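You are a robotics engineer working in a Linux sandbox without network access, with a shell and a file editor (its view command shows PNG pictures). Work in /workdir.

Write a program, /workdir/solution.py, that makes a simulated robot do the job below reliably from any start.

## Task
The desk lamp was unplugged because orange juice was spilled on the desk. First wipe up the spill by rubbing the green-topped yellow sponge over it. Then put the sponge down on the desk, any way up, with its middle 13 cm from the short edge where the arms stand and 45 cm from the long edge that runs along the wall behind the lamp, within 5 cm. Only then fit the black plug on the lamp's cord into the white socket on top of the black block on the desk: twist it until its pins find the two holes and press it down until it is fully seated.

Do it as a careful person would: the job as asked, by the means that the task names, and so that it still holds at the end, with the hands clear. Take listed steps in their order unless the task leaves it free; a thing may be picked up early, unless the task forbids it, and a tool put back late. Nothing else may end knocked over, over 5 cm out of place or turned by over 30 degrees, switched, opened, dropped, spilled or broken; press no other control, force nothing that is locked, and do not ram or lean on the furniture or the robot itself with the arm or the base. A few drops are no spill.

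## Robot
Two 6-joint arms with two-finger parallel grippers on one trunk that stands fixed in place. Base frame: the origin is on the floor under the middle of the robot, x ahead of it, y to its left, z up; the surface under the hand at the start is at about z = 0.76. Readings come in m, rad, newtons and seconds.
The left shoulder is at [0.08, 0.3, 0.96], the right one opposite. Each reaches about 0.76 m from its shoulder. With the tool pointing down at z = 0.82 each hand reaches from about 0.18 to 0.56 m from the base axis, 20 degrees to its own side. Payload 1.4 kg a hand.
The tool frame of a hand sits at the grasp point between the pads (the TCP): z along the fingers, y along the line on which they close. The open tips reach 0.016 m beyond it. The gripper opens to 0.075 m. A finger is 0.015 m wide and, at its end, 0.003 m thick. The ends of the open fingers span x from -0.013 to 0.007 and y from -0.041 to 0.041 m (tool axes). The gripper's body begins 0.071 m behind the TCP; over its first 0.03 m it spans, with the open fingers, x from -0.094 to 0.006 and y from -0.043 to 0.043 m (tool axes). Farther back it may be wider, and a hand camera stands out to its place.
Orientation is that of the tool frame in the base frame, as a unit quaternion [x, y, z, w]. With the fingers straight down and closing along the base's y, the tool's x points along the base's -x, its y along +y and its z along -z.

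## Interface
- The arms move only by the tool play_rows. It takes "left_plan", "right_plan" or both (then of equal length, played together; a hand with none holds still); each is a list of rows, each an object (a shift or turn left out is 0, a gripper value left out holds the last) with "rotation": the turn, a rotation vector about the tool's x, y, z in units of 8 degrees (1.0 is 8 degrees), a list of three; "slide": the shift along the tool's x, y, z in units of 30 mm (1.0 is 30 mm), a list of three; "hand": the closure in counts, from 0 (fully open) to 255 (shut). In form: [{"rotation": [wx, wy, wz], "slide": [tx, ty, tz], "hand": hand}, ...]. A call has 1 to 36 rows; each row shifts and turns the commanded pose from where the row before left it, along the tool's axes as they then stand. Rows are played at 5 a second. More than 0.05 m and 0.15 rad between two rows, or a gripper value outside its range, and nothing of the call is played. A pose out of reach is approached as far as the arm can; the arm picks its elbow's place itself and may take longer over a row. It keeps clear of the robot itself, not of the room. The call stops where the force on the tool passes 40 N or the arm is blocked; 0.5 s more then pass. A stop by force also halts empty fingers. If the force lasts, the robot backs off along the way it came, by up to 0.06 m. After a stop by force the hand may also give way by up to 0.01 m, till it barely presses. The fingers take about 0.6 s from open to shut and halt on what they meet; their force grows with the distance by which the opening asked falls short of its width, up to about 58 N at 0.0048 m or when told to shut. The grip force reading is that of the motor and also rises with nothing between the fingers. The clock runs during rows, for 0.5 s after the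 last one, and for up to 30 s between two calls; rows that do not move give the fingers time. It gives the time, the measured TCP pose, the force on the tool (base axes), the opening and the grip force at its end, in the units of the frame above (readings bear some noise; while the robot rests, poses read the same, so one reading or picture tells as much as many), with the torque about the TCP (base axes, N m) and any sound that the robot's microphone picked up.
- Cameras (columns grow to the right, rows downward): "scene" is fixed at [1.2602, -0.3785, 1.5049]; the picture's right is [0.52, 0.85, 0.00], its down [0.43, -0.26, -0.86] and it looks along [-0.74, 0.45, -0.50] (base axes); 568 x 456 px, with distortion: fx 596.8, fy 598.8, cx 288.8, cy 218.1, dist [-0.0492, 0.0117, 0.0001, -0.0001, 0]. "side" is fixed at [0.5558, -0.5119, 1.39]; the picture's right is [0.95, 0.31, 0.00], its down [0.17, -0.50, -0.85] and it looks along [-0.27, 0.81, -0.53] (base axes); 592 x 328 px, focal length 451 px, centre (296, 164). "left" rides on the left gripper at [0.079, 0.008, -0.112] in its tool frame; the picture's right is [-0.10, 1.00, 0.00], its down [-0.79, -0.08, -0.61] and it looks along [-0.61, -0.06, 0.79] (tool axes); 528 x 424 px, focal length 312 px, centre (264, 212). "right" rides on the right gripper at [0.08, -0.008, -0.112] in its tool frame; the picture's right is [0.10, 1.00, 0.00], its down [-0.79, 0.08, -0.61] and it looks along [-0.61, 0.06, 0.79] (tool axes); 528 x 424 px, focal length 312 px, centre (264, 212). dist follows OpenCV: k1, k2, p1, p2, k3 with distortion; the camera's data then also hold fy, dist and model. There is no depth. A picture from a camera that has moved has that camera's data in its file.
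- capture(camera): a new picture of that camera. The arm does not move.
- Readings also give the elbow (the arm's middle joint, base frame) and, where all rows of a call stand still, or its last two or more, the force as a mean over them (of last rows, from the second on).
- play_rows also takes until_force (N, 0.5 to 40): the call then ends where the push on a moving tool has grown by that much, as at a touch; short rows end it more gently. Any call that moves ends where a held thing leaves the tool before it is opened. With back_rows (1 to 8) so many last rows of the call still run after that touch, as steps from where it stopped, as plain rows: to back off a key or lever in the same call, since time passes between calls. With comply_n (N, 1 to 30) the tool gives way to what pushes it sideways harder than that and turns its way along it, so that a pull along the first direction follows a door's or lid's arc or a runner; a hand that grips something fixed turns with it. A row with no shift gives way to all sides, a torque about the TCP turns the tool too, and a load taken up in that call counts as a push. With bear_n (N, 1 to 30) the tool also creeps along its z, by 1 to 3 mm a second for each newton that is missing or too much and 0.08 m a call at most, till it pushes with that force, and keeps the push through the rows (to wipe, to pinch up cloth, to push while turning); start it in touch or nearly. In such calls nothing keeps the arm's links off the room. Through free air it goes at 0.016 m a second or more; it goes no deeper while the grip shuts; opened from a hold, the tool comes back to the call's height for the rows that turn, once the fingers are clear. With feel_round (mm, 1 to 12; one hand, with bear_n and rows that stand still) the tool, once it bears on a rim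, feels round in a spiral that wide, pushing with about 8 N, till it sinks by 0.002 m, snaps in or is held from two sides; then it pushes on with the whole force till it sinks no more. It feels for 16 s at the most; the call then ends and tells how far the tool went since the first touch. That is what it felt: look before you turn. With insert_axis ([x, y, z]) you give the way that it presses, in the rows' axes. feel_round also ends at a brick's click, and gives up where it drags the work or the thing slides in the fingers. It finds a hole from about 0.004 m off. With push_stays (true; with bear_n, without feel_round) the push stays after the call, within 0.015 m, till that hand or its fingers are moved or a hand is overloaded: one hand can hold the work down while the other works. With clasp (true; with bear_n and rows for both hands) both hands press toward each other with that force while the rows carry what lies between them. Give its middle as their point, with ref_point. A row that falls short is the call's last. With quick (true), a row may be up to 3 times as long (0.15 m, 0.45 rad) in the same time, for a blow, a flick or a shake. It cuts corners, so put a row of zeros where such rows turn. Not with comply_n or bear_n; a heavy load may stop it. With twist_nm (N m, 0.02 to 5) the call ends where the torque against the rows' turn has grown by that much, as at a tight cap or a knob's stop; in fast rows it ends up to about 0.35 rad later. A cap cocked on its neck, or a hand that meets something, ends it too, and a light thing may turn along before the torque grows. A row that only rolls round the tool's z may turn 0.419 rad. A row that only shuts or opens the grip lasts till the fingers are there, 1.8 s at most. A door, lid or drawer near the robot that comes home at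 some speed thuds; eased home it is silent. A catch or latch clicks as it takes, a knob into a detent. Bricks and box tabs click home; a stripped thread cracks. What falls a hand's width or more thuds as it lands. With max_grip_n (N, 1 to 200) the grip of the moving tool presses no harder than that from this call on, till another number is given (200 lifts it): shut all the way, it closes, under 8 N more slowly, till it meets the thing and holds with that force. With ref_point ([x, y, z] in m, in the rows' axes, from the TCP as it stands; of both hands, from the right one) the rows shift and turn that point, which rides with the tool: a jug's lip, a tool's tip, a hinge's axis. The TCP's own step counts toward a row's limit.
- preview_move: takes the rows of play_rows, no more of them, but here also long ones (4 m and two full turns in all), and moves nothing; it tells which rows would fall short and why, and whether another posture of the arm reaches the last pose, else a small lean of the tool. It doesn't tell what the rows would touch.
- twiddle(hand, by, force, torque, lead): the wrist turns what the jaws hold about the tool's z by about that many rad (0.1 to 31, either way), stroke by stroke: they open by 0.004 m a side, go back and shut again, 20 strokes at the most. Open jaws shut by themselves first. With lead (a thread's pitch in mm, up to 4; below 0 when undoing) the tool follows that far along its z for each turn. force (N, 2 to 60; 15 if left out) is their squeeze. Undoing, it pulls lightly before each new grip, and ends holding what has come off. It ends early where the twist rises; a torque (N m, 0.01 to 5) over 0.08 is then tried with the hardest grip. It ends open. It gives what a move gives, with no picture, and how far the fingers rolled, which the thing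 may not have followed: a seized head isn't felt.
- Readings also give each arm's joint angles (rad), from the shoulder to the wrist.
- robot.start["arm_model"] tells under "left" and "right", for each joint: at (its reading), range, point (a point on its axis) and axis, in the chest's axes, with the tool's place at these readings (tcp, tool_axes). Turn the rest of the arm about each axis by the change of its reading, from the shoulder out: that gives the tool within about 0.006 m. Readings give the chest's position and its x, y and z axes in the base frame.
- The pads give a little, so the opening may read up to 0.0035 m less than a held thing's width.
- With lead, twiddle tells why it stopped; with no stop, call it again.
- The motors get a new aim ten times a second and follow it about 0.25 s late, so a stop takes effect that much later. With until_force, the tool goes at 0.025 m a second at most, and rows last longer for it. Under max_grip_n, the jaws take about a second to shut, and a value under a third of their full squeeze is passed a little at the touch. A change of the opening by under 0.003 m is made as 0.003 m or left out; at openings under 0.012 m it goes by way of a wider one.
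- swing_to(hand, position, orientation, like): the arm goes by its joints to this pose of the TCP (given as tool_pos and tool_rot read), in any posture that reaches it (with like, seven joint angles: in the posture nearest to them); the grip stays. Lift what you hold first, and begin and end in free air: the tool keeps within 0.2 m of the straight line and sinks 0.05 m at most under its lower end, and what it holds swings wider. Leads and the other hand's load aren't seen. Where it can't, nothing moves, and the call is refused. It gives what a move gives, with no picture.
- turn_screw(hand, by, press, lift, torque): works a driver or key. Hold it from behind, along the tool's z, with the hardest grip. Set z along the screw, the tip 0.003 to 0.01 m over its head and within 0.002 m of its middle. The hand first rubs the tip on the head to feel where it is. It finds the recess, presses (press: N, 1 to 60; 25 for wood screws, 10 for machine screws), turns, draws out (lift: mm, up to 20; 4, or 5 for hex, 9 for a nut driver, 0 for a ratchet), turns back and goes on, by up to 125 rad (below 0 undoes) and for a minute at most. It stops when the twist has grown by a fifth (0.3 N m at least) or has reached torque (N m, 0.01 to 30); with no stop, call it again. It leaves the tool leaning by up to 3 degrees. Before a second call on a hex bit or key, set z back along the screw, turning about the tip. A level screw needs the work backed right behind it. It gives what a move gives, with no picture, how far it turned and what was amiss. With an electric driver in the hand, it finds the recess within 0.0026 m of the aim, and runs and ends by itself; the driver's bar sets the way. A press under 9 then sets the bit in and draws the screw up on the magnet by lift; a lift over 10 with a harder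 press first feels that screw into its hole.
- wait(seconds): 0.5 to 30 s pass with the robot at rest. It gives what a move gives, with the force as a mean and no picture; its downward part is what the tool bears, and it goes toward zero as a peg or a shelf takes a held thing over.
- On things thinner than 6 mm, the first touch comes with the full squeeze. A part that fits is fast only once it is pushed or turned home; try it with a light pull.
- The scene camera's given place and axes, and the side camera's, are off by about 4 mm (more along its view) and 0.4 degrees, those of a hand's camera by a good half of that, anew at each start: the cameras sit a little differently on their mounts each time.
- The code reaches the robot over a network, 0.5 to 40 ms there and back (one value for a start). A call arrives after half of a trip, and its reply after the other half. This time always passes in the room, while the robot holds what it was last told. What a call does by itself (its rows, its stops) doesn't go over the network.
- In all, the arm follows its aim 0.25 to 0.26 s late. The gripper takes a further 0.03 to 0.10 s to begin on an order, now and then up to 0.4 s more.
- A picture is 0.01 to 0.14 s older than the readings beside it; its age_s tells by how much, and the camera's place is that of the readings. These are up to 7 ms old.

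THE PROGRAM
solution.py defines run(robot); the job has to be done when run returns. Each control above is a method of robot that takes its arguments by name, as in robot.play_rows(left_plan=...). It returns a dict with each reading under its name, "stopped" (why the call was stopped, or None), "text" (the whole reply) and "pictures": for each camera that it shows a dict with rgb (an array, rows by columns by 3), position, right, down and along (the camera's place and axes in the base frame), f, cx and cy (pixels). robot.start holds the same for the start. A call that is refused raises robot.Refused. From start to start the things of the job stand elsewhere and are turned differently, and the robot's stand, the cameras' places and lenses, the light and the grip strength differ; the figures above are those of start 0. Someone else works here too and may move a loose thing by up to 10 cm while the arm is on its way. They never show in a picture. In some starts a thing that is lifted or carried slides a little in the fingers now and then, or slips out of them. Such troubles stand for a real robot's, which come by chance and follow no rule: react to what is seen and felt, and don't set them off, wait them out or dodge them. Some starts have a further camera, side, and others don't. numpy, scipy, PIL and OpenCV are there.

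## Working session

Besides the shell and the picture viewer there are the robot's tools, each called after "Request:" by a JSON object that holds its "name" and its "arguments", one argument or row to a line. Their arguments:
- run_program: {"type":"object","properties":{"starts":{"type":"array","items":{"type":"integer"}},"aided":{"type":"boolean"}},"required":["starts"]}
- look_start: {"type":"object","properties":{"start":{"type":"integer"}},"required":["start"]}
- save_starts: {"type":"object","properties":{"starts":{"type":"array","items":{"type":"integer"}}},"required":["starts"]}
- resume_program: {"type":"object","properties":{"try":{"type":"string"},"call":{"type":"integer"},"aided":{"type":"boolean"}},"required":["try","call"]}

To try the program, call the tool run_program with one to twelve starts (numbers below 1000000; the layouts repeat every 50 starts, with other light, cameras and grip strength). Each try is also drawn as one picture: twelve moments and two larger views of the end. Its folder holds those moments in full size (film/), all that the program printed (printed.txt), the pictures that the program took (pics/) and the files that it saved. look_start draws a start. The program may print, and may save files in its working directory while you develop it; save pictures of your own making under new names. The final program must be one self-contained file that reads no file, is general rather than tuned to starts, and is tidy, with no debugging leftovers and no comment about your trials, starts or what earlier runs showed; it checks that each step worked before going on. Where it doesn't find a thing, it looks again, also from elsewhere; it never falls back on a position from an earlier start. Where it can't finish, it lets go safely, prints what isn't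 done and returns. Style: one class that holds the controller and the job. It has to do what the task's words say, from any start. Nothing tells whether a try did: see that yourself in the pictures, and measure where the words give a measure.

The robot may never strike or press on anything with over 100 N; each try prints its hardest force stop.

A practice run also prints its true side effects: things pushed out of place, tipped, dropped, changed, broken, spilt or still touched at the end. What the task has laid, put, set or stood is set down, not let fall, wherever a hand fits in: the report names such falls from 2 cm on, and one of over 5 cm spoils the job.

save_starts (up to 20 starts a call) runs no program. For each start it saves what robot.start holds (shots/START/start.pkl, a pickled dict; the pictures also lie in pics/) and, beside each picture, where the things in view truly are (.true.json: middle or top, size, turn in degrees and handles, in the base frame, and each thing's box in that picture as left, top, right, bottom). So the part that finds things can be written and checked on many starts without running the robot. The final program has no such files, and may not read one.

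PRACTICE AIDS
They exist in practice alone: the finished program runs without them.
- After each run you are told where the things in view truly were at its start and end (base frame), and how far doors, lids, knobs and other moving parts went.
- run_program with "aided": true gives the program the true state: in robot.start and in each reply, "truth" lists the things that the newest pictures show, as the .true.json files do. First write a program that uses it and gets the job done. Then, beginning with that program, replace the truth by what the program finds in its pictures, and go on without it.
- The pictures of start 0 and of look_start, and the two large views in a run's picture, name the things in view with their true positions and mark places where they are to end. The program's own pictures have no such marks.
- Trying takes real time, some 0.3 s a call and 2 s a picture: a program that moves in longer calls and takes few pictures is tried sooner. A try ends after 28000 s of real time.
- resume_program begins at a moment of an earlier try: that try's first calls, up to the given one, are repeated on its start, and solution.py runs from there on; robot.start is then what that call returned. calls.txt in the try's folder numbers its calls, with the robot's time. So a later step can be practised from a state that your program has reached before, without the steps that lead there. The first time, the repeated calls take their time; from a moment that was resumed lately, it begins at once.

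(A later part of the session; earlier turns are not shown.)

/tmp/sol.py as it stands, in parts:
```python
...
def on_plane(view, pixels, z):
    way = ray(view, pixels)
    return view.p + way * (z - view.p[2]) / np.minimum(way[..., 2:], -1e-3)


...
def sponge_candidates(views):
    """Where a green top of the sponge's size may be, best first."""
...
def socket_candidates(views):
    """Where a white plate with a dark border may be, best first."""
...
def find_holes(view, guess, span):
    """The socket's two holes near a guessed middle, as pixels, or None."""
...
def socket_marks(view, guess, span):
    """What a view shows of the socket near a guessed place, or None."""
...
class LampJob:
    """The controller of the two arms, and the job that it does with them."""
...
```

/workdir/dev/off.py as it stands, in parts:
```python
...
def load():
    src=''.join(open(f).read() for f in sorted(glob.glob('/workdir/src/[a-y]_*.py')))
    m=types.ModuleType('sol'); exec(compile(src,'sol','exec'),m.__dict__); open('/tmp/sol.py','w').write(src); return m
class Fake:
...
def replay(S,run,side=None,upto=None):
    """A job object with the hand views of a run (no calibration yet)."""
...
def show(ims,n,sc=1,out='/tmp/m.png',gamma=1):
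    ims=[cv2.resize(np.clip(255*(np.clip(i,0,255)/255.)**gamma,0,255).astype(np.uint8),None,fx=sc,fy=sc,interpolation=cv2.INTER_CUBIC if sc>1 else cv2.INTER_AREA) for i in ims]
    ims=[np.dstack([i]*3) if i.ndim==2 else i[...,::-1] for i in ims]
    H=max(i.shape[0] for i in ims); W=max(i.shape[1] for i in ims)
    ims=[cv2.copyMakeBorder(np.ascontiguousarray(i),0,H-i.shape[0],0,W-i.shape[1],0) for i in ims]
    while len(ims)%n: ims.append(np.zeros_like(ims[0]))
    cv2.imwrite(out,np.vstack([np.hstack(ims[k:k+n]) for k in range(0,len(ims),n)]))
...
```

Request:
{"name": "run_program", "arguments": {
  "starts": [7,8,57,58,43,61,66,72,78,81],
  "aided": true
}}

```text
start 7: the program ran to its end; ended at 434 s after 337 calls; force stops 4, the hardest at 63 N; side effects: none; picture: runs/049_start7/film.png
truly, at the start (base frame, m): sponge middle [0.547, -0.115, 0.776]; desk middle [0.817, -1.001, 0.38], turned -45.0 degrees; lamp plug middle [0.724, -0.306, 0.789], turned -112.0 degrees; desk socket middle [0.785, -0.177, 0.794], turned -45.0 degrees; coin middle [0.315, -0.506, 0.761], turned 105.0 degrees; magnifying glass middle [0.205, -0.502, 0.769], turned -33.0 degrees; coin middle [0.371, -0.499, 0.761], turned 5.0 degrees; coin middle [0.417, -0.523, 0.761], turned 55.0 degrees; coin middle [0.368, -0.552, 0.761], turned -45.0 degrees
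truly, at the end (base frame, m): sponge middle [0.37, -0.308, 0.776]; desk middle [0.817, -1.001, 0.38], turned -45.0 degrees; lamp plug middle [0.785, -0.177, 0.816], turned -45.0 degrees; desk socket middle [0.785, -0.177, 0.794], turned -45.0 degrees; coin middle [0.315, -0.506, 0.761], turned 105.0 degrees; coin middle [0.371, -0.499, 0.761], turned 5.0 degrees; magnifying glass middle [0.205, -0.502, 0.769], turned -33.0 degrees; coin middle [0.417, -0.523, 0.761], turned 55.0 degrees; coin middle [0.368, -0.552, 0.761], turned -45.0 degrees; ruler middle [0.209, -0.64, 0.761], turned -44.0 degrees; note checker middle [0.636, -0.467, 0.804], turned -45.0 degrees
truly, parts that move: note checker switch turns from -12 (shut) to 12 (open) degrees: -12 at the start, -12 to -12 on the way, -12 at the end; desk lamp switch turns from -12 (shut) to 12 (open) degrees: 12 at the start, 12 to 12 on the way, 12 at the end
The job is done.

start 8: the program ran to its end; ended at 201 s after 154 calls; force stops 0; side effects: none; picture: runs/049_start8/film.png
truly, at the start (base frame, m): sponge middle [0.563, 0.215, 0.776]; desk middle [1.385, -0.23, 0.38], turned 0.0 degrees; lamp plug middle [0.791, 0.194, 0.789], turned -101.0 degrees; desk socket middle [0.78, 0.33, 0.794], turned 0.0 degrees
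truly, at the end (base frame, m): sponge middle [0.587, -0.046, 0.776]; desk middle [1.385, -0.23, 0.38], turned 0.0 degrees; lamp plug middle [0.694, 0.307, 0.781], turned -97.0 degrees; desk socket middle [0.78, 0.33, 0.794], turned 0.0 degrees; magnifying glass middle [0.6, -0.31, 0.769], turned 12.0 degrees
truly, parts that move: note checker switch turns from -12 (shut) to 12 (open) degrees: -12 at the start, -12 to -12 on the way, -12 at the end; desk lamp switch turns from -12 (shut) to 12 (open) degrees: 12 at the start, 12 to 12 on the way, 12 at the end
Not done: fit the plug (the plug lies where the hand cannot take it).

start 57: the program ran to its end; ended at 510 s after 390 calls; force stops 4, the hardest at 59 N; side effects: none; picture: runs/049_start57/film.png
truly, at the start (base frame, m): sponge middle [0.547, -0.115, 0.776]; desk middle [0.817, -1.001, 0.38], turned -45.0 degrees; lamp plug middle [0.724, -0.306, 0.789], turned -112.0 degrees; desk socket middle [0.785, -0.177, 0.794], turned -45.0 degrees; coin middle [0.315, -0.506, 0.761], turned 105.0 degrees; coin middle [0.371, -0.499, 0.761], turned 5.0 degrees; magnifying glass middle [0.205, -0.502, 0.769], turned -33.0 degrees; coin middle [0.417, -0.523, 0.761], turned 55.0 degrees; coin middle [0.368, -0.552, 0.761], turned -45.0 degrees; note checker middle [0.636, -0.467, 0.804], turned -45.0 degrees
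truly, at the end (base frame, m): sponge middle [0.369, -0.303, 0.776]; desk middle [0.817, -1.001, 0.38], turned -45.0 degrees; lamp plug middle [0.785, -0.177, 0.818], turned -45.0 degrees; desk socket middle [0.785, -0.177, 0.794], turned -45.0 degrees; coin middle [0.315, -0.506, 0.761], turned 105.0 degrees; coin middle [0.371, -0.499, 0.761], turned 5.0 degrees; magnifying glass middle [0.205, -0.502, 0.769], turned -33.0 degrees; coin middle [0.417, -0.523, 0.761], turned 55.0 degrees; coin middle [0.368, -0.552, 0.761], turned -45.0 degrees; note checker middle [0.636, -0.467, 0.804], turned -45.0 degrees
truly, parts that move: note checker switch turns from -12 (shut) to 12 (open) degrees: -12 at the start, -12 to -12 on the way, -12 at the end; desk lamp switch turns from -12 (shut) to 12 (open) degrees: 12 at the start, 12 to 12 on the way, 12 at the end
Not done: fit the plug (the plug did not snap home).

start 58: the program ran to its end; ended at 30 s after 27 calls; force stops 0; side effects: sponge was laid on the spill, not wiped over it; picture: runs/049_start58/film.png
truly, at the start (base frame, m): sponge middle [0.563, 0.215, 0.776]; desk middle [1.385, -0.23, 0.38], turned 0.0 degrees; lamp plug middle [0.791, 0.194, 0.789], turned -101.0 degrees; desk socket middle [0.78, 0.33, 0.794], turned 0.0 degrees
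truly, at the end (base frame, m): sponge middle [0.563, 0.215, 0.776]; desk middle [1.385, -0.23, 0.38], turned 0.0 degrees; lamp plug middle [0.791, 0.194, 0.789], turned -101.0 degrees; desk socket middle [0.78, 0.33, 0.794], turned 0.0 degrees; magnifying glass middle [0.6, -0.31, 0.769], turned 12.0 degrees
truly, parts that move: note checker switch turns from -12 (shut) to 12 (open) degrees: -12 at the start, -12 to -12 on the way, -12 at the end
Not done: look the desk over; wipe up the spill and put the sponge away; fit the plug (the socket was not found).

start 43: the program ran to its end; ended at 382 s after 286 calls; force stops 0; side effects: none; picture: runs/049_start43/film.png
truly, at the start (base frame, m): sponge middle [0.534, 0.171, 0.776]; desk middle [1.335, -0.28, 0.38], turned 0.0 degrees; lamp plug middle [0.637, 0.174, 0.778], turned -159.0 degrees; desk socket middle [0.73, 0.28, 0.794], turned 0.0 degrees
truly, at the end (base frame, m): sponge middle [0.531, -0.094, 0.776]; desk middle [1.335, -0.28, 0.38], turned 0.0 degrees; lamp plug middle [0.73, 0.28, 0.816], turned -180.0 degrees; desk socket middle [0.73, 0.28, 0.794], turned 0.0 degrees; magnifying glass middle [0.55, -0.36, 0.769], turned 12.0 degrees; coin middle [0.63, -0.285, 0.761], turned 150.0 degrees; coin middle [0.665, -0.24, 0.761], turned 50.0 degrees
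truly, parts that move: note checker switch turns from -12 (shut) to 12 (open) degrees: -12 at the start, -12 to -12 on the way, -12 at the end; desk lamp switch turns from -12 (shut) to 12 (open) degrees: 12 at the start, 12 to 12 on the way, 12 at the end
The job is done.

start 61: the program ran to its end; ended at 244 s after 187 calls; force stops 0; side effects: none; picture: runs/049_start61/film.png
truly, at the start (base frame, m): sponge middle [0.515, 0.172, 0.776]; desk middle [1.335, -0.28, 0.38], turned 0.0 degrees; lamp plug middle [0.744, 0.128, 0.789], turned 117.0 degrees; desk socket middle [0.73, 0.28, 0.794], turned 0.0 degrees
truly, at the end (base frame, m): sponge middle [0.535, -0.1, 0.776]; desk middle [1.335, -0.28, 0.38], turned 0.0 degrees; lamp plug middle [0.73, 0.28, 0.816], turned -180.0 degrees; desk socket middle [0.73, 0.28, 0.794], turned 0.0 degrees; magnifying glass middle [0.55, -0.36, 0.769], turned 12.0 degrees; coin middle [0.63, -0.285, 0.761], turned 150.0 degrees; coin middle [0.665, -0.24, 0.761], turned 50.0 degrees
truly, parts that move: note checker switch turns from -12 (shut) to 12 (open) degrees: -12 at the start, -12 to -12 on the way, -12 at the end; desk lamp switch turns from -12 (shut) to 12 (open) degrees: 12 at the start, 12 to 12 on the way, 12 at the end
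The job is done.

start 66: the program ran to its end; ended at 226 s after 168 calls; force stops 0; side effects: none; picture: runs/049_start66/film.png
truly, at the start (base frame, m): sponge middle [0.537, 0.154, 0.776]; desk middle [1.335, -0.28, 0.38], turned 0.0 degrees; lamp plug middle [0.698, 0.108, 0.78], turned -141.0 degrees; desk socket middle [0.73, 0.28, 0.794], turned 0.0 degrees
truly, at the end (base frame, m): sponge middle [0.534, -0.095, 0.776]; desk middle [1.335, -0.28, 0.38], turned 0.0 degrees; lamp plug middle [0.73, 0.28, 0.816], turned -180.0 degrees; desk socket middle [0.73, 0.28, 0.794], turned 0.0 degrees; magnifying glass middle [0.55, -0.36, 0.769], turned 12.0 degrees; coin middle [0.63, -0.285, 0.761], turned 150.0 degrees; coin middle [0.665, -0.24, 0.761], turned 50.0 degrees
truly, parts that move: note checker switch turns from -12 (shut) to 12 (open) degrees: -12 at the start, -12 to -12 on the way, -12 at the end; desk lamp switch turns from -12 (shut) to 12 (open) degrees: 12 at the start, 12 to 12 on the way, 12 at the end
The job is done.

start 72: the program ran to its end; ended at 236 s after 177 calls; force stops 0; side effects: none; picture: runs/049_start72/film.png
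truly, at the start (base frame, m): sponge middle [0.547, 0.17, 0.776]; desk middle [1.335, -0.28, 0.38], turned 0.0 degrees; lamp plug middle [0.704, 0.106, 0.789], turned 89.0 degrees; desk socket middle [0.73, 0.28, 0.794], turned 0.0 degrees
truly, at the end (base frame, m): sponge middle [0.537, -0.097, 0.776]; desk middle [1.335, -0.28, 0.38], turned 0.0 degrees; lamp plug middle [0.73, 0.28, 0.816], turned 0.0 degrees; desk socket middle [0.73, 0.28, 0.794], turned 0.0 degrees; magnifying glass middle [0.55, -0.36, 0.769], turned 12.0 degrees; coin middle [0.63, -0.285, 0.761], turned 150.0 degrees; coin middle [0.665, -0.24, 0.761], turned 50.0 degrees
truly, parts that move: note checker switch turns from -12 (shut) to 12 (open) degrees: -12 at the start, -12 to -12 on the way, -12 at the end; desk lamp switch turns from -12 (shut) to 12 (open) degrees: 12 at the start, 12 to 12 on the way, 12 at the end
The job is done.

start 78: the program ran to its end; ended at 209 s after 154 calls; force stops 0; side effects: none; picture: runs/049_start78/film.png
truly, at the start (base frame, m): sponge middle [0.536, 0.152, 0.776]; desk middle [1.335, -0.28, 0.38], turned 0.0 degrees; lamp plug middle [0.636, 0.173, 0.789], turned -53.0 degrees; desk socket middle [0.73, 0.28, 0.794], turned 0.0 degrees
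truly, at the end (base frame, m): sponge middle [0.53, -0.097, 0.776]; desk middle [1.335, -0.28, 0.38], turned 0.0 degrees; lamp plug middle [0.73, 0.28, 0.816], turned 0.0 degrees; desk socket middle [0.73, 0.28, 0.794], turned 0.0 degrees; magnifying glass middle [0.55, -0.36, 0.769], turned 12.0 degrees; coin middle [0.63, -0.285, 0.761], turned 150.0 degrees; coin middle [0.665, -0.24, 0.761], turned 50.0 degrees
truly, parts that move: note checker switch turns from -12 (shut) to 12 (open) degrees: -12 at the start, -12 to -12 on the way, -12 at the end; desk lamp switch turns from -12 (shut) to 12 (open) degrees: 12 at the start, 12 to 12 on the way, 12 at the end
The job is done.

start 81: the program ran to its end; ended at 209 s after 157 calls; force stops 0; side effects: none; picture: runs/049_start81/film.png
truly, at the start (base frame, m): sponge middle [0.525, 0.148, 0.776]; desk middle [1.335, -0.28, 0.38], turned 0.0 degrees; lamp plug middle [0.618, 0.147, 0.778], turned -157.0 degrees; desk socket middle [0.73, 0.28, 0.794], turned 0.0 degrees
truly, at the end (base frame, m): sponge middle [0.535, -0.099, 0.776]; desk middle [1.335, -0.28, 0.38], turned 0.0 degrees; lamp plug middle [0.73, 0.28, 0.816], turned -180.0 degrees; desk socket middle [0.73, 0.28, 0.794], turned 0.0 degrees; magnifying glass middle [0.55, -0.36, 0.769], turned 12.0 degrees; coin middle [0.63, -0.285, 0.761], turned 150.0 degrees; coin middle [0.665, -0.24, 0.761], turned 50.0 degrees
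truly, parts that move: note checker switch turns from -12 (shut) to 12 (open) degrees: -12 at the start, -12 to -12 on the way, -12 at the end; desk lamp switch turns from -12 (shut) to 12 (open) degrees: 12 at the start, 12 to 12 on the way, 12 at the end
The job is done.
```

```bash
cd /workdir && python3 dev/rep.py 049; python3 dev/rep.py 049 58 8
```

```text
7 : P(t2 m0.79) J20.8 S W put J0.0 P(t2 m0.83) shift-0.41 take(63 0.13/c0.7) a0.57 a0.57 s(-2,-0,13 slip) s(5,-3,-0) s(6,-2,-1) s(-1,-2,-5) p11 p14 !blocked p28 p11 p14 !force p27 gapNone P(t25 m0.59) take(60 0.60/c0.0) ! hand): the held thing left the tool; the comma [] LOST P(t4 m0.64) take(72 0.98/c0.0) !force LOST gap14.1 take(72 1.00/c0.0) p12 p15 !blocked p28 p12 p15 !force gap0.9 take(70 1.00/c0.0) p13 p16 snap p28 p12 !force p15 gap0.8 | calls 346
8 : P(t3 m0.87) J30.2 S W put J0.0 P(t3 m0.88) shift-1.73 take(65 -0.27/c0.1) a-9.67 laid RGF P(t67 m0.70) shift-1.89 | calls 155
43 : P(t89 m0.83) J43.0 S W put J0.0 P(t88 m0.81) shift-0.61 take(ring110 0.61/c0.0) laid P(t89 m0.84) shift-0.59 take(100 0.19/c0.0) laid P(t90 m0.84) shift0.25 take(82 0.63/c0.0) laid P(t88 m0.81) take(60 0.49/c0.0) a-11.76 laid RGT a0.97 a0.97 s(-1,-1,13) s(2,-3,-14 slip) p16 p20 snap p28 p16 p20 gap0.6 | calls 295
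57 : P(t2 m0.70) J20.0 S W put J0.0 P(t2 m0.82) take(63 0.79/c0.0) a0.99 a0.99 s(-0,0,12) s(1,1,-4) s(-5,-3,-1 slip) s(-4,-2,-13) p12 p14 !blocked p28 p12 p15 !blocked p28 p12 p14 !force p28 gap2.1 take(70 1.00/c0.0) p13 p16 !blocked p28 p12 p15 gap0.3 take(70 0.97/c0.0) p13 p16 !blocked p28 p12 !force p15 gap1.9 take(72 1.00/c0.0) p12 p15 !blocked p28 p12 p14 gap0.5 take(72 1.00/c0.0) p12 p16 !blocked p28 p12 !force p15 gap0.4 take(72 1.00/c0.0) p12 p16 !blocked p28 p12 p15 gap0.4 take(72 1.00/c0.0) p12 p15 !blocked p28 p11 p14 !force p28 gap1.2 | calls 403
58 :  | calls 
61 : P(t1 m0.89) J42.8 S W put !reach J0.0 P(t1 m0.86) shift0.10 take(63 0.45/c0.6) a0.50 a0.50 s(3,-0,13) s(-2,-4,-7) p17 p21 p28 p17 p21 !blocked p34 !hand): the held thing left the tool; the comman [] p17 gap0.6 take(50 1.00/c0.0) p16 snap p20 gap0.8 | calls 190
66 : P(t68 m0.69) J28.0 S W put J0.0 P(t67 m0.69) take(68 1.00/c0.0) a0.95 a0.95 s(0,-1,11) s(-4,-2,-14) p15 p18 !blocked p28 p14 p18 snap p34 p14 p17 gap0.7 | calls 169
72 : P(t1 m0.89) J44.1 S W put !reach J0.0 P(t1 m0.87) take(63 0.97/c0.0) a-8.50 laid RGT a0.96 a0.96 s(0,-0,11) s(-2,3,-14) p15 p19 snap p28 p15 p19 gap0.6 | calls 180
78 : P(t0 m0.86) J23.7 S W put !reach J0.0 P(t1 m0.85) take(50 1.00/c0.0) a0.99 a0.99 s(-1,-0,10) s(5,2,-14 slip) p16 snap p20 gap0.5 | calls 155
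81 : P(t89 m0.83) J24.4 S W put !reach J0.0 P(t89 m0.87) take(55 0.45/c0.0) a-2.44 laid RGT a0.99 a0.99 s(-2,-1,6) s(0,-3,-12 slip) p16 p20 !blocked p28 p16 snap p20 !blocked p34 p16 p19 gap0.4 | calls 160
== 8
 19 sponge [566.3 218.1 775.5] 123 ([0.563, 0.215, 0.776])
 36 plug [794.0 199.3 778.7] tilt 3 pins 82 match 0.87 sure 0.44 n3 ([0.791, 0.194, 0.789], -101.0, 1)
 44 juice 30.2 cm2 [605.2 126.4 760.0]
 53 took sponge p [563.8 227.5 784.2] az -57 lean 40 F [5.0, 0.7, 1.0] w 0.0374 ([0.568, 0.217, 0.777])
 62 wiped True p [587.6 103.8 779.8] az -14 lean 43 F [-5.5, 6.1, 7.1] w 0.0348 ([0.598, 0.104, 0.776])
 66 put goal [587.0 -47.8 775.5] p [581.6 -40.1 787.8] az -33 lean 40 F [0.1, -0.1, 3.9] w 0.0345 ([0.588, -0.047, 0.778])
 74 sponge [590.6 -46.4 775.5] 147 ([0.587, -0.046, 0.776])
 82 juice 0.0 cm2 
100 plug [794.3 198.9 778.7] tilt 3 pins 79 match 0.88 sure 0.35 n5 ([0.791, 0.194, 0.789], -101.0, 1)
100 shift -1.73 [738.7 210.8 779.0] tilt 0
100 take True 65 merit -0.27/c0.1
116 took p [788.2 199.3 813.7] az -20 lean 68 F [3.8, 0.3, 0.9] w 0.0238 ([0.793, 0.193, 0.79], -101.0, 2)
121 inspect [-0.5 -1.2 2.0] [-2.7 0.1 -3.5] 0.74
122 attitude -9.67 tilt 12
129 laid p [684.8 278.6 812.3] az 54 lean 65 F [-3.5, 1.2, 1.8] w 0.0238 ([0.687, 0.278, 0.789], -27.0, 4)
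131 regrip False expect 59 p [685.1 279.1 812.8] az 54 lean 65 F [-0.4, 1.4, 0.7] w 0.0 ([0.694, 0.307, 0.781], -97.0, 69)
155 plug [691.5 305.2 775.8] tilt 67 pins 131 match 0.70 sure 0.10 n5 ([0.694, 0.307, 0.781], -97.0, 69)
155 shift -1.89 [690.7 453.0 778.0] tilt 90

== 58
```

```bash
cd /workdir && cat src/n_look.py src/c_socket.py
```

```text
    # ------------------------------------------------- looking and calibrating

    def place(self, view):
        """Put a hand camera's view where the calibration says that it was."""
        view.tool = p, axes = self.displaced(*view.read, view.joints, self.joint_error)
        shift, turn = self.mount[self.side]
        view.p = p + axes @ (shift + self.camera_error[:3])
        view.axes = axes @ rot(self.camera_error[3:]) @ turn

    def look(self):
        view = make_view(self.robot.capture(camera=self.side)["pictures"][self.side], self.gains[self.side])
        shift, turn = self.mount[self.side]
        axes = view.axes @ turn.T
        view.read, view.joints = (view.p - axes @ shift, axes), self.read_joints()
        view.opening, view.marks = self.opening(), None
        self.place(view)
        mask_hand(view, view.tool, view.opening, 4)
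        self.views.append(view)
        return view

    def look_from(self, target, swing, lean, height):
        """Picture a place, as nearly as the arm can from the side and slant that are asked."""
        options = product((1.0, 0.75, 0.5, 0.25, 0.0), np.arange(0, 60, 5))
        for share, extra in sorted(options, key=lambda option: option[1] + 40 * (1 - option[0])):
            axes = leaning(self.radial(target) + np.radians(swing * share), np.radians(min(lean + extra, 60)))
            gaze, camera = axes @ GAZE, axes @ self.mount[self.side][0]
            p = target - gaze * (target[2] - height - camera[2]) / gaze[2] - camera
            if self.margin(p, axes) > 0.15 and self.wall_room(p, axes) > 0.005:
                break
        else:
            return None
        self.travel(p, axes, opening=FULL_OPENING)
        self.rest(1)
        return self.look()

    def wall_room(self, p, axes):
        """How far the wrist stays from the wall."""
        if self.socket is None:
            return np.ones(np.shape(p)[:-1])
        return WALL_BEHIND_SOCKET - WRIST_RADIUS - (p - axes @ WRIST_TO_TCP - self.socket) @ heading(self.desk_azimuth + np.pi / 2)

    def mark_socket(self, view, guess, span):
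        view.marks = socket_marks(view, guess, span)
        return view.marks is not None

    def fingertips(self):
        """The tips of the open fingers, with the pixels at which most views show them."""
        (shift, turn), first = self.mount[self.side], self.first_views[self.side]
        camera, tips = Record(**{**vars(first), "p": shift, "axes": turn}), []
        wide = [first] + [view for view in self.views if view.opening > FULL_OPENING - 0.001]
        for tip in FINGERTIPS:
            found = [find_fingertip(view, project(camera, tip)) for view in wide[:20]]
            found = np.reshape([pixel for pixel in found if pixel is not None], (-1, 2))
            if len(found) >= 2 and np.median(abs(found - np.median(found, 0))) < 1:
                tips.append((tip, np.median(found, 0)))
        return tips

    def calibrate(self):
        """Fit the joints' and the camera's errors to all views of the socket and of the fingertips."""
        marked = [view for view in self.views if view.marks]
        spread = np.r_[np.radians([1, 1, 1, 3, 3, 3]), [0.003] * 3, np.radians([0.3] * 3)]
        tips = self.fingertips()

        def misfit(x):
            self.joint_error, self.camera_error = np.split(x[:12] * spread, 2)
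            parts = [x[:12], x[15:]]
            for view, play in zip(marked, x[15:].reshape(-1, 3)):
                self.place(view)
                parts.append(socket_misfit(view, view.marks, np.r_[x[12:14], SOCKET_Z] + 0.001 * play, x[14]))
            p, axes = marked[0].tool
            parts += [(project(marked[0], p + axes @ tip) - pixel) / 0.5 for tip, pixel in tips]
            return np.concatenate(parts)

        start = np.r_[np.r_[self.joint_error, self.camera_error] / spread, self.socket[:2], self.desk_azimuth,
                      np.zeros(3 * len(marked))]
        scale = np.r_[np.ones(12), 0.003, 0.003, 0.02, np.ones(3 * len(marked))]
        fit = least_squares(misfit, start, x_scale=scale, loss="soft_l1", f_scale=2.0, max_nfev=25)
        misfit(fit.x)
        self.socket, self.desk_azimuth = np.r_[fit.x[12:14], SOCKET_Z], fit.x[14]
        for view in self.views:
            self.place(view)
        return fit

    def find_socket(self, candidates):
        """Look at the likely places until one shows the socket, then at that from several sides."""
        for guess, swing in product(candidates, (0, 30)):
            view = self.look_from(guess, swing, 15, 0.94)
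            if view and self.mark_socket(view, guess, 0.06):
                break
        else:
            raise GiveUp("the socket was not found")
        holes = on_plane(view, view.marks.holes, SOCKET_Z)
        self.socket = holes.mean(0)
        self.desk_azimuth = self.radial(guess) + wrap(azimuth_of(holes[1] - holes[0]) - self.radial(guess), np.pi)
        self.calibrate()
        for swing, lean in ((-35, 30), (0, 45), (55, 40), (25, 15)):
            view = self.look_from(self.socket, swing, lean, 0.91)
            if view and self.mark_socket(view, self.socket, 0.03):
                self.calibrate()
        if sum(view.marks is not None for view in self.views) < 2:
            raise GiveUp("the socket could not be measured")

    def choose_arm(self, socket):
        """Take the arm that is nearer to the socket, and draw the other one back."""
        nearer, idle = sorted(SIDES, key=lambda side: np.linalg.norm(socket - self.shoulder(side)))
        self.side = idle
        self.park()
        self.side = nearer

    def park(self):
        self.travel(self.shoulder() + [0.23, 0.0, 0.03], leaning(0.0, 0.0), SAFE_Z + 0.05)


# ---------------------------------------------------------------------- socket

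def find_holes(view, guess, span):
    """The socket's two holes near a guessed middle, as pixels, or None."""
    cell = 0.0005
    points = level_grid(guess, span + 0.03, cell)
    rgb, seen = seen_at(view, points)
    grey = blur(rgb.mean(-1), 1.0)
    plate = cv2.morphologyEx(grey, cv2.MORPH_CLOSE, (ring_kernel(0, 11) > 0).astype(np.uint8))
    spots = blur((plate - grey) / (plate + 10) * seen, 2.5)
    border = cv2.erode(grey, (ring_kernel(11, 13) > 0).astype(np.uint8))
    spots *= (border > 0.55 * plate) & (plate > 25)
    found = [(np.array(at), value) for at, value in peaks(spots, 8, 14) if value > 0.12]
    best = None
    for (a, first), (b, second) in combinations(found, 2):
        apart = np.linalg.norm(a - b) * cell / (2 * PIN_OFFSET)
        row, column = (a + b) // 2
        paleness = rgb[row, column].min() / (rgb[row, column].max() + 4)
        off = np.linalg.norm(points[row, column] - guess)
        if abs(apart - 1) < 0.17 and paleness > 0.5 and off < span and (best is None or min(first, second) > best[0]):
            best = min(first, second), a, b
    if best is None:
        return None
    holes = []
    for row, column in best[1:]:
        window = np.s_[max(row - 10, 0):row + 11, max(column - 10, 0):column + 11]
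        depth = 1 - grey[window] / plate[window]
        weight = np.maximum(depth - 0.4 * depth.max(), 0)
        holes.append((points[window] * weight[..., None]).sum((0, 1)) / weight.sum())
    return project(view, np.array(holes))


def find_ring(view, middle, wave):
    """Pixels on the thin ring round the socket's holes, which may seem shifted (wave 1) or oval (wave 2)."""
    angles = np.linspace(0, 2 * np.pi, 72, endpoint=False)
    radii = SOCKET_RING + np.arange(-30, 31) * 0.0002
    around = angles[:, None] + np.linspace(-0.04, 0.04, 5)
    rgb, seen = seen_at(view, middle + radii[:, None, None] * heading(around)[:, None])
    level = np.log(rgb.mean((2, 3)) + 8)
    seen = minimum_filter1d(seen.all(2), 13, axis=1)
    valley = (gaussian_filter1d(level, 6, axis=1) - gaussian_filter1d(level, 1.5, axis=1)) * seen
    valley = np.clip(valley, -0.03, 0.03) + 0.05 * np.clip(valley, -0.2, 0.2)
    waves = np.c_[np.ones(72), np.cos(wave * angles), np.sin(wave * angles)]
    shapes = np.array(list(product(range(-12, 13, 2), range(-10, 11, 2), range(-10, 11, 2)))) @ waves.T + 30
    expected = shapes[valley[np.arange(72), np.rint(shapes).astype(int)].sum(1).argmax()]
    near = np.where(abs(np.arange(61) - expected[:, None]) < 5, valley, -1.0)
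    at = np.clip(near.argmax(1), 1, 59)
    before, deepest, after = (valley[np.arange(72), at + k] for k in (-1, 0, 1))
    good = (deepest > 0.006) & (deepest >= np.maximum(before, after))
    if good.sum() < max(0.55 * seen[:, 30].sum(), 20):
        return np.zeros((0, 2))
    radius = radii[at] + 0.0001 * (before - after) / np.minimum(before - 2 * deepest + after, -1e-9)
    return project(view, (middle + radius[:, None] * heading(angles))[good])


def find_outline(view, middle, azimuth):
    """Pixels on the plate's rounded edges that face away from the camera, and how far out they should seem."""
    pixels, widths = [], []
    depths = PLATE_HALF + np.arange(-60, 61) * 0.0002
    each = np.arange(23)
    for outward in heading(azimuth + np.arange(4) * np.pi / 2):
        slant = (PLATE_HALF - (view.p - middle) @ outward) / (view.p[2] - SOCKET_Z)
        lines = middle + 0.003 * (each[:, None, None] - 11) * np.cross(UP, outward) + depths[:, None] * outward
        rgb, seen = seen_at(view, lines)
        grey = rgb[..., 2]
        drop = -gaussian_filter1d(grey, 2, axis=1, order=1) * minimum_filter1d(seen, 25, axis=1)
        at = drop[:, 12:-12].argmax(1) + 12
        good = (drop[each, at] > 0) & (grey[each, at + 12] < 0.7 * grey[each, at - 12]) & (slant > -0.2)
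        if good.sum() >= 5:
            slope = np.median([(at[j] - at[i]) / (j - i) for i, j in combinations(each[good], 2)])
            good &= abs(at - slope * each - np.median((at - slope * each)[good])) < 5
        if good.sum() >= 5:
            pixels += list(project(view, lines[each, at][good]))
            widths += [PLATE_HALF - PLATE_ROUNDING * (1 + slant - np.hypot(1, slant))] * good.sum()
    return np.reshape(pixels, (-1, 2)), np.array(widths)


def socket_misfit(view, marks, middle, azimuth):
    """How far the holes, the ring and the plate's edges miss a socket at this place, in units of their noise."""
    hole_misses = np.zeros(0)
    if marks.holes is not None:
        holes = project(view, middle + np.outer([-1, 1], heading(azimuth) * PIN_OFFSET))
        if (holes[1] - holes[0]) @ (marks.holes[1] - marks.holes[0]) < 0:
            holes = holes[::-1]
        hole_misses = (holes - marks.holes).ravel() / 0.3
    pixels = np.vstack([marks.ring, marks.outline])
    points = on_plane(view, pixels, middle[2]) - middle
    outward = unit(points)
    square = outward[len(marks.ring):]
    square[:] = heading(azimuth + np.rint((azimuth_of(square) - azimuth) / (np.pi / 2)) * np.pi / 2)
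    beyond = (points * outward).sum(1) - np.r_[np.full(len(marks.ring), SOCKET_RING), marks.widths]
    rim = middle + points - outward * beyond[:, None]
    expected = project(view, rim)
    along = unit(project(view, rim + 1e-4 * np.cross(UP, outward)) - expected)
    off = pixels - expected
    return np.r_[hole_misses, off[:, 0] * along[:, 1] - off[:, 1] * along[:, 0]]


def socket_marks(view, guess, span):
    """What a view shows of the socket near a guessed place, or None."""
    holes = find_holes(view, guess, span)
    if holes is None:
        return None
    ends = on_plane(view, holes, SOCKET_Z)
    ring = find_ring(view, ends.mean(0), 2)
    outline, widths = find_outline(view, ends.mean(0), azimuth_of(ends[1] - ends[0]))
    return Record(holes=holes, ring=ring, outline=outline, widths=widths) if len(ring) + len(outline) >= 20 else None


def track_socket(view, middle, azimuth):
    """Where one view shows the socket whose place is nearly known, or None; its holes may be hidden."""
    x, spread = np.zeros(4), np.array([0.003, 0.003, 0.002, 0.015])
    for close in (False, True):
        seen = middle + x[:3]
        outline, widths = find_outline(view, seen, azimuth + x[3])
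        marks = Record(holes=None, outline=outline, widths=widths, ring=find_ring(view, seen, 1) if close else np.zeros((0, 2)))
        fit = least_squares(lambda x: np.r_[x / spread, socket_misfit(view, marks, middle + x[:3], azimuth + x[3])],
                            x, x_scale=spread, loss="soft_l1", max_nfev=20)
        x = fit.x
    if (abs(fit.fun[4:]) < 1.5).sum() < 16:
        return None
    return Record(middle=middle + x[:3], azimuth=azimuth + x[3], marks=marks)


def find_fingertip(view, pixel):
    """The apex of a finger near a pixel, or None where the background does not set it off."""
    left, top = np.rint(pixel).astype(int) - 20
    patch = view.rgb[top:top + 41, left:left + 41]
    level = cv2.resize(blur(patch[..., 0] - 0.3 * patch[..., 2], 0.6), None, fx=4, fy=4, interpolation=cv2.INTER_CUBIC)
    dark, light = np.percentile(level, 4), np.median(level)
    _, labels = cv2.connectedComponents((level < (dark + light) / 2).astype(np.uint8))
    roots = labels[-1][labels[-1] > 0]
    if len(roots) == 0 or light < 1.4 * dark + 15:
        return None
    rows, columns = np.nonzero(labels == np.bincount(roots).argmax())
    apex = rows.min()
    if not (16 < apex < 130 and 6 < np.ptp(columns[rows < apex + 8]) < 28 and 28 < np.ptp(columns[rows < apex + 32]) < 64):
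        return None
    return np.array([columns[rows < apex + 8].mean(), apex]) / 4 - 0.375 + [left, top]


def plate_offset(view, socket, azimuth):
    """How far from its place a distant view shows the socket's plate; zero if the plate is hidden."""
    points = level_grid(socket, 0.09, 0.002, azimuth)
    rgb, _ = seen_at(view, points)
    grey = ramp(rgb.min(-1) / (rgb.max(-1) + 4), 0.62, 0.75) * ramp(rgb.mean(-1), 45, 90)
    inner, outer = (cv2.boxFilter(grey, -1, (size, size), normalize=False)[26:-26, 26:-26] for size in (41, 51))
    at, score = peaks(inner / 41 ** 2 - (outer - inner) / (51 ** 2 - 41 ** 2), 1, 1)[0]
    return (points[26:-26, 26:-26][at] - socket) * (score > 0.5)
```

```bash
cd /workdir && ls runs/049_start58/pics | head -30; cat dev/off.py; grep -n "def socket_candidates" -A25 src/*.py; python3 - <<'E'
import sys; sys.path.insert(0,'/workdir/dev')
from off import *
S=load(); start,log,cal=pickle.load(open('/workdir/runs/049_start58/log.pkl','rb'))
d=S.LampJob(Fake(start)); V=list(d.first_views.values())
print(list(d.first_views), S.socket_candidates(V), S.sponge_candidates(V)[0])
import cv2
ims=[start['pictures']['scene']['rgb']]+[r['pictures'][k['camera']]['rgb'] for n,k,r in log if n=='capture']
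ims=[cv2.resize(np.asarray(i),(528,424)) for i in ims][:9]
while len(ims)%3: ims.append(ims[0]*0)
cv2.imwrite('/tmp/m.png',np.vstack([np.hstack(ims[i:i+3]) for i in range(0,len(ims),3)])[...,::-1])
E
```

```text
000_left.json
000_left.png
000_right.json
000_right.png
000_scene.json
000_scene.png
000_side.json
000_side.png
005_left.json
005_left.png
008_left.json
008_left.png
012_left.json
012_left.png
015_left.json
015_left.png
019_left.json
019_left.png
022_left.json
022_left.png
026_left.json
026_left.png
029_left.json
029_left.png
"""Offline helpers: build the class from src and wrap a fake robot."""
import pickle, glob, json, types, numpy as np, cv2, sys
def load():
    src=''.join(open(f).read() for f in sorted(glob.glob('/workdir/src/[a-y]_*.py')))
    m=types.ModuleType('sol'); exec(compile(src,'sol','exec'),m.__dict__); open('/tmp/sol.py','w').write(src); return m
class Fake:
    class Refused(Exception): pass
    def __init__(s,start): s.start=pickle.load(open(f'/workdir/shots/{start}/start.pkl','rb')) if isinstance(start,int) else start
def truth(s):
    T={}
    for c in ('scene','side','left','right'):
        try: t=json.load(open(f'/workdir/shots/{s}/pics/000_{c}.true.json'))['things']
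        except OSError: continue
        for x in t: T.setdefault(x['name'],x)
    return T
def replay(S,run,side=None,upto=None):
    """A job object with the hand views of a run (no calibration yet)."""
    start,log,*cal=pickle.load(open(f'/workdir/runs/{run}/log.pkl','rb'))
    f=Fake(start); d=S.LampJob(f); d.log=log; vars(d).update(cal[0] if cal else {})
    for i,(name,k,r) in enumerate(log[:upto]):
        if name=='capture' and k['camera'] in ('left','right'):
            d.side=k['camera']; f.capture=lambda camera,r=r:r; v=d.look(); v.truth={t['name']:t for t in r.get('truth',[])}; v.call=i+1
        elif name=='note': d.notes=getattr(d,'notes',[])+[(len(d.views),k)]
        elif name!='capture': d.state=r
    return d
def show(ims,n,sc=1,out='/tmp/m.png',gamma=1):
    ims=[cv2.resize(np.clip(255*(np.clip(i,0,255)/255.)**gamma,0,255).astype(np.uint8),None,fx=sc,fy=sc,interpolation=cv2.INTER_CUBIC if sc>1 else cv2.INTER_AREA) for i in ims]
    ims=[np.dstack([i]*3) if i.ndim==2 else i[...,::-1] for i in ims]
    H=max(i.shape[0] for i in ims); W=max(i.shape[1] for i in ims)
    ims=[cv2.copyMakeBorder(np.ascontiguousarray(i),0,H-i.shape[0],0,W-i.shape[1],0) for i in ims]
    while len(ims)%n: ims.append(np.zeros_like(ims[0]))
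    cv2.imwrite(out,np.vstack([np.hstack(ims[k:k+n]) for k in range(0,len(ims),n)]))
RUNS=['021_start%d'%s for s in (0,1,2,4,7,8,9,10,12,13,18,20)]+['022_start%d'%s for s in (29,30,31,32,36,40,43,45)]
def job(S,run,marks=range(2,7)):
    """Replayed and calibrated job (calibration cached)."""
    import os
    d=replay(S,run)
    d.n=int(run.split('start')[1]); d.T={}
    for v in d.views:
        for k,t in v.truth.items(): d.T.setdefault(k,t)
    f=f'/tmp/cal_{run}.pkl'
    if not os.path.exists(f):
        sock=np.array(d.T['desk socket']['centre']); sock[2]=S.SOCKET_Z; d.socket=sock; d.desk_azimuth=np.radians(d.T['desk socket']['yaw'])
        for i in marks:
            if d.mark_socket(d.views[i],d.socket,0.06): d.calibrate()
        pickle.dump((d.joint_error,d.camera_error,d.socket,d.desk_azimuth),open(f,'wb'))
    d.joint_error,d.camera_error,d.socket,d.desk_azimuth=pickle.load(open(f,'rb'))
    for v in d.views: d.place(v)
    return d
def true_plug(S,t,off=0):
    """Truth as (face, axes); the sign of a lying plug's tilt follows from the pins' direction table."""
    yaw,tilt=np.radians(t['yaw']),np.radians(t['tilt']); return np.array(t['centre'])+off,yaw,tilt
def draw_plug(S,v,face,axes,n=150,half=0.05,pins=True):
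    c=face+0.01*axes[:,2]; x=S.project(v,c); r=half*v.focal[0]/np.linalg.norm(c-v.p)
    im=255*(S.sample(v.rgb,x-np.stack(np.meshgrid(np.linspace(-r,r,n),np.linspace(-r,r,n)),-1)).clip(0,255)/255)**0.7
    P=S.plug_contour(v,face,axes)[0]
    Q=np.array([face+axes@[k*S.PIN_OFFSET,0,-z] for k in (-1,1) for z in (0.008,0.013,0.019)])
    for pts,col in ((P,(0,255,0)),(Q,(0,160,255))):
        for u in np.rint(((x-S.project(v,pts))/r+1)/2*(n-1)).astype(int):
            if 0<=u.min() and u.max()<n-1: im[u[1]:u[1]+1+(pts is Q),u[0]:u[0]+1+(pts is Q)]=col
    return im
def rejob(S,run):
    """A run's views, placed by the calibration that the run saved."""
    d=replay(S,run)
    for v in d.views: d.place(v)
    return d
def fit_views(S,d,views,guess):
    fits=[S.fit_plug(views,st,[0.01]*3+[0.3]*3+[0.0004],play=0.0012) for st in S.search_plug(views,np.array(guess),0.015,S.DESK_Z)]
    plug=max(fits,key=lambda f:f.match); S.roll_plug(views,plug,lambda pins:-abs(pins[:,2])); plug.cord=S.trace_cord(views,plug,d.desk_axes()[0]); return plug
def dots(S,v,pts,col=(0,255,0)):
    im=(255*(v.rgb.clip(0,255)/255)**0.7)
    for u in np.rint(S.project(v,pts)).astype(int): cv2.circle(im,(int(u[0]),int(u[1])),1,col,-1)
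    return im[::-1,::-1]
src/b_view.py:133:def socket_candidates(views):
src/b_view.py-134-    """Where a white plate with a dark border may be, best first."""
src/b_view.py-135-    cell = 0.004
src/b_view.py-136-    points = level_grid([0.55, 0.0, SOCKET_Z], 0.6, cell)
src/b_view.py-137-    white, weight = gather(views, points, whiteness)
src/b_view.py-138-    dark, _ = gather(views, points, lambda rgb: ramp(rgb.max(-1), 90, 50))
src/b_view.py-139-    score = (mean_within(white, weight, 0, 0.036 / cell, 0) - mean_within(white, weight, 0.06 / cell, 0.08 / cell, 0.2)
src/b_view.py-140-             + np.minimum(mean_within(dark, weight, 0.048 / cell, 0.06 / cell, 0), 0.3))
src/b_view.py-141-    return [(points[at], value) for at, value in peaks(score, 4, 15)]
src/b_view.py-142-
src/b_view.py-143-
src/b_view.py-144-def finger_corners(opening):
src/b_view.py-145-    corners = FINGER + [0.0, opening / 2, 0.0]
src/b_view.py-146-    return corners, corners * [1, -1, 1]
src/b_view.py-147-
src/b_view.py-148-
src/b_view.py-149-def mask_hand(view, tool, opening, margin):
src/b_view.py-150-    """Mark the part of a hand camera's picture that the hand itself covers."""
src/b_view.py-151-    covered = np.zeros(view.rgb.shape[:2], np.uint8)
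src/b_view.py-152-    rail = np.array([[x, y, z] for x in (-0.094, 0.006) for y in (-0.07, 0.07) for z in (-0.06, -0.09)])
src/b_view.py-153-    for corners in finger_corners(opening) + (rail,):
src/b_view.py-154-        outline = cv2.convexHull(np.rint(project(view, tool[0] + corners @ tool[1].T)).astype(np.int32))
src/b_view.py-155-        cv2.fillConvexPoly(covered, outline, 1)
src/b_view.py-156-    view.clear = 1.0 - cv2.dilate(covered, np.ones((2 * margin + 1,) * 2, np.uint8)).astype(np.float32)
['scene', 'right', 'left', 'side'] [(array([0.778, 0.32 , 0.805]), 1.1954195499420166), (array([0.822, 0.036, 0.805]), 0.8011772632598877), (array([0.882, 0.044, 0.805]), 0.6333130598068237), (array([0.942, 0.056, 0.805]), 0.5529950857162476)] (array([0.562, 0.208, 0.791]), 1.105179786682129)
```

View /tmp/m.png

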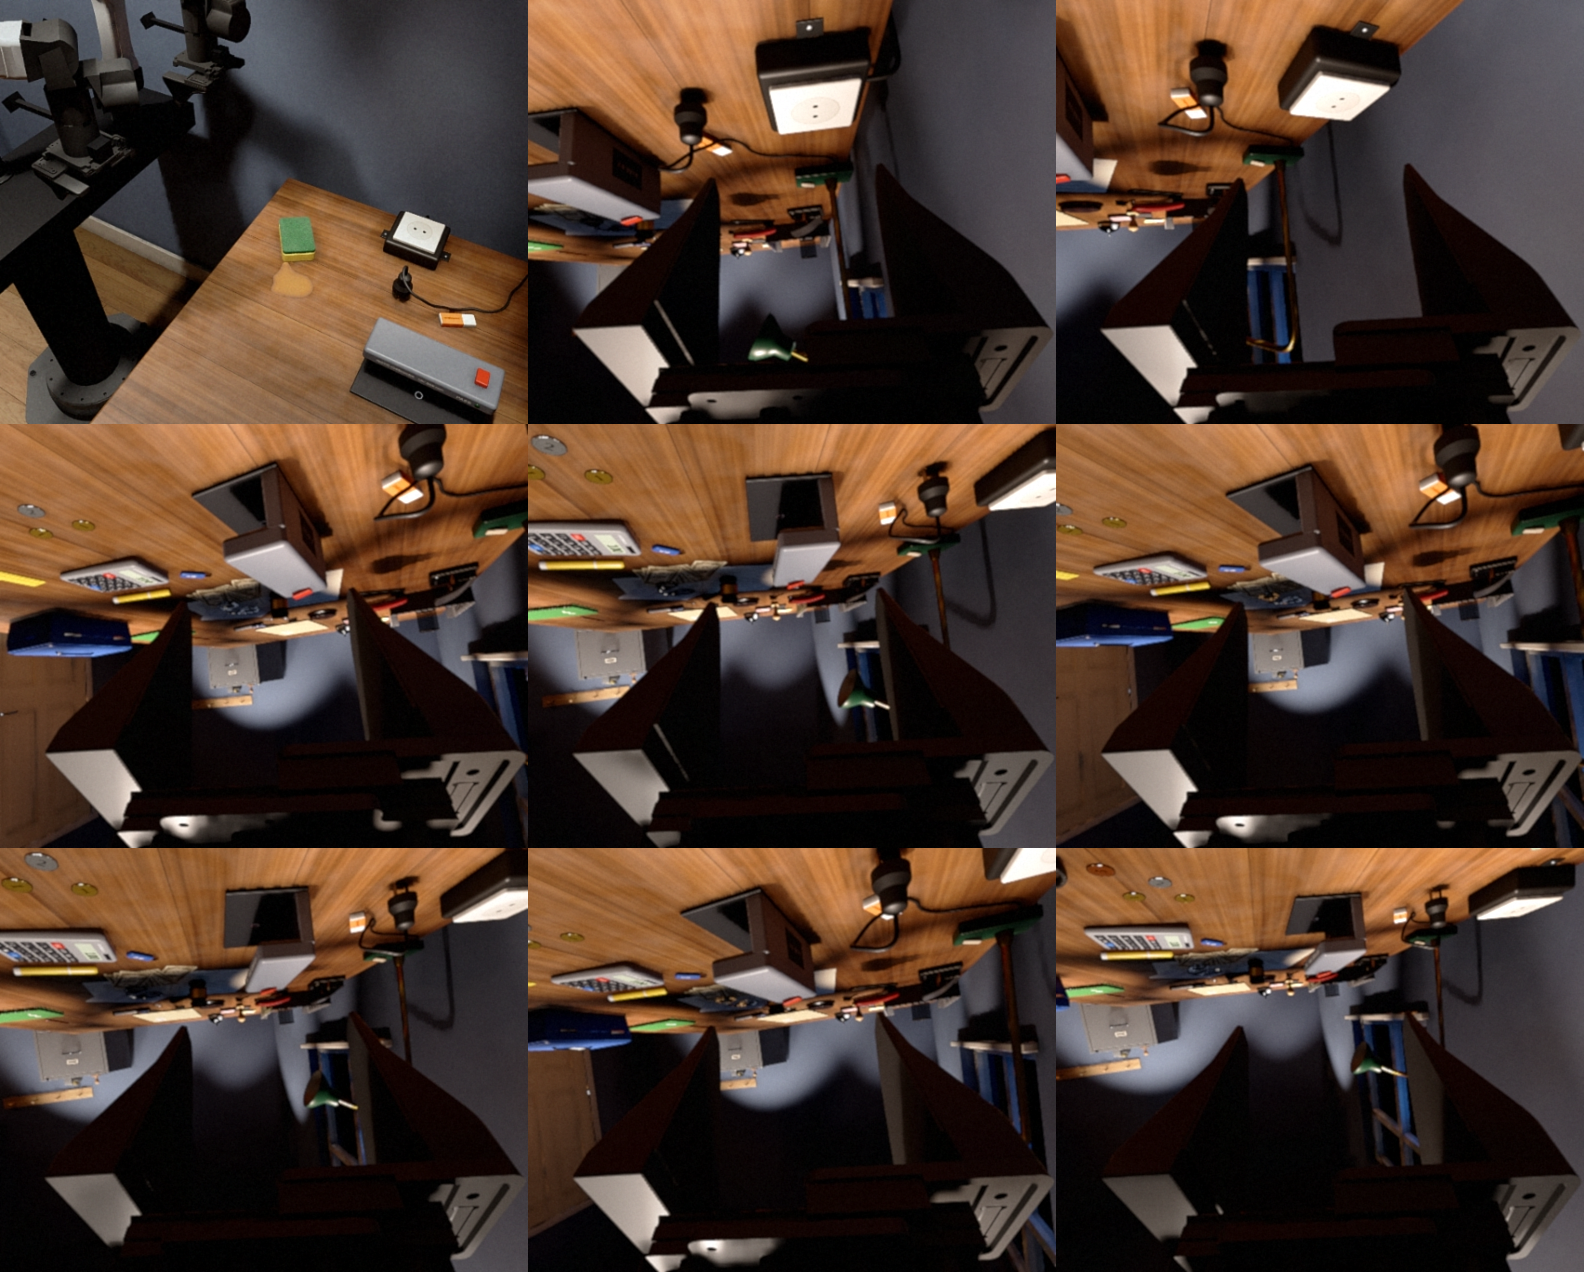

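```bash
cd /workdir && python3 - <<'E'
import sys; sys.path.insert(0,'/workdir/dev')
from off import *
S=load(); d=replay(S,'049_start58'); g=np.array([0.778,0.32,0.805])
for v in d.views[:2]:
    for span in (0.06,0.09):
        h=S.find_holes(v,g,span); print(span,h, None if h is None else S.on_plane(v,h,S.SOCKET_Z), S.socket_marks(v,g,span) is not None)
    print(v.p, d.gains['left'])
for v,px in zip(d.views,([[287,101],[287,112]],[[283,93],[277,101]])):
    e=S.on_plane(v,np.array(px,float),S.SOCKET_Z); print(e,np.linalg.norm(e[0]-e[1]), v.rgb[px[0][1]+5,px[0][0]])
show([d.views[0].rgb[50:150,220:360],d.views[1].rgb[50:150,220:360]],2,5)
E
```

```text
0.06 [[251.89591749  81.81076618]
 [235.72028871  89.05161995]] [[0.73039234 0.29917521 0.805     ]
 [0.73887872 0.28365861 0.805     ]] False
0.09 [[251.89591749  81.81076618]
 [235.72028871  89.05161995]] [[0.73039234 0.29917521 0.805     ]
 [0.73887872 0.28365861 0.805     ]] False
[0.4871 0.3102 0.9779] [1. 1. 1.]
0.06 None None False
0.09 [[290.05451695  72.69350384]
 [273.916528    69.58399087]] [[0.72233475 0.30376559 0.805     ]
 [0.72340289 0.2871323  0.805     ]] False
[0.4954 0.1481 0.9667] [1. 1. 1.]
[[0.76518846 0.3311072  0.805     ]
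 [0.78584582 0.3316467  0.805     ]] 0.020664403359463155 [99. 88. 75.]
[[0.7576276  0.31707331 0.805     ]
 [0.77537445 0.31989641 0.805     ]] 0.017969990612239563 [236. 226. 213.]
```

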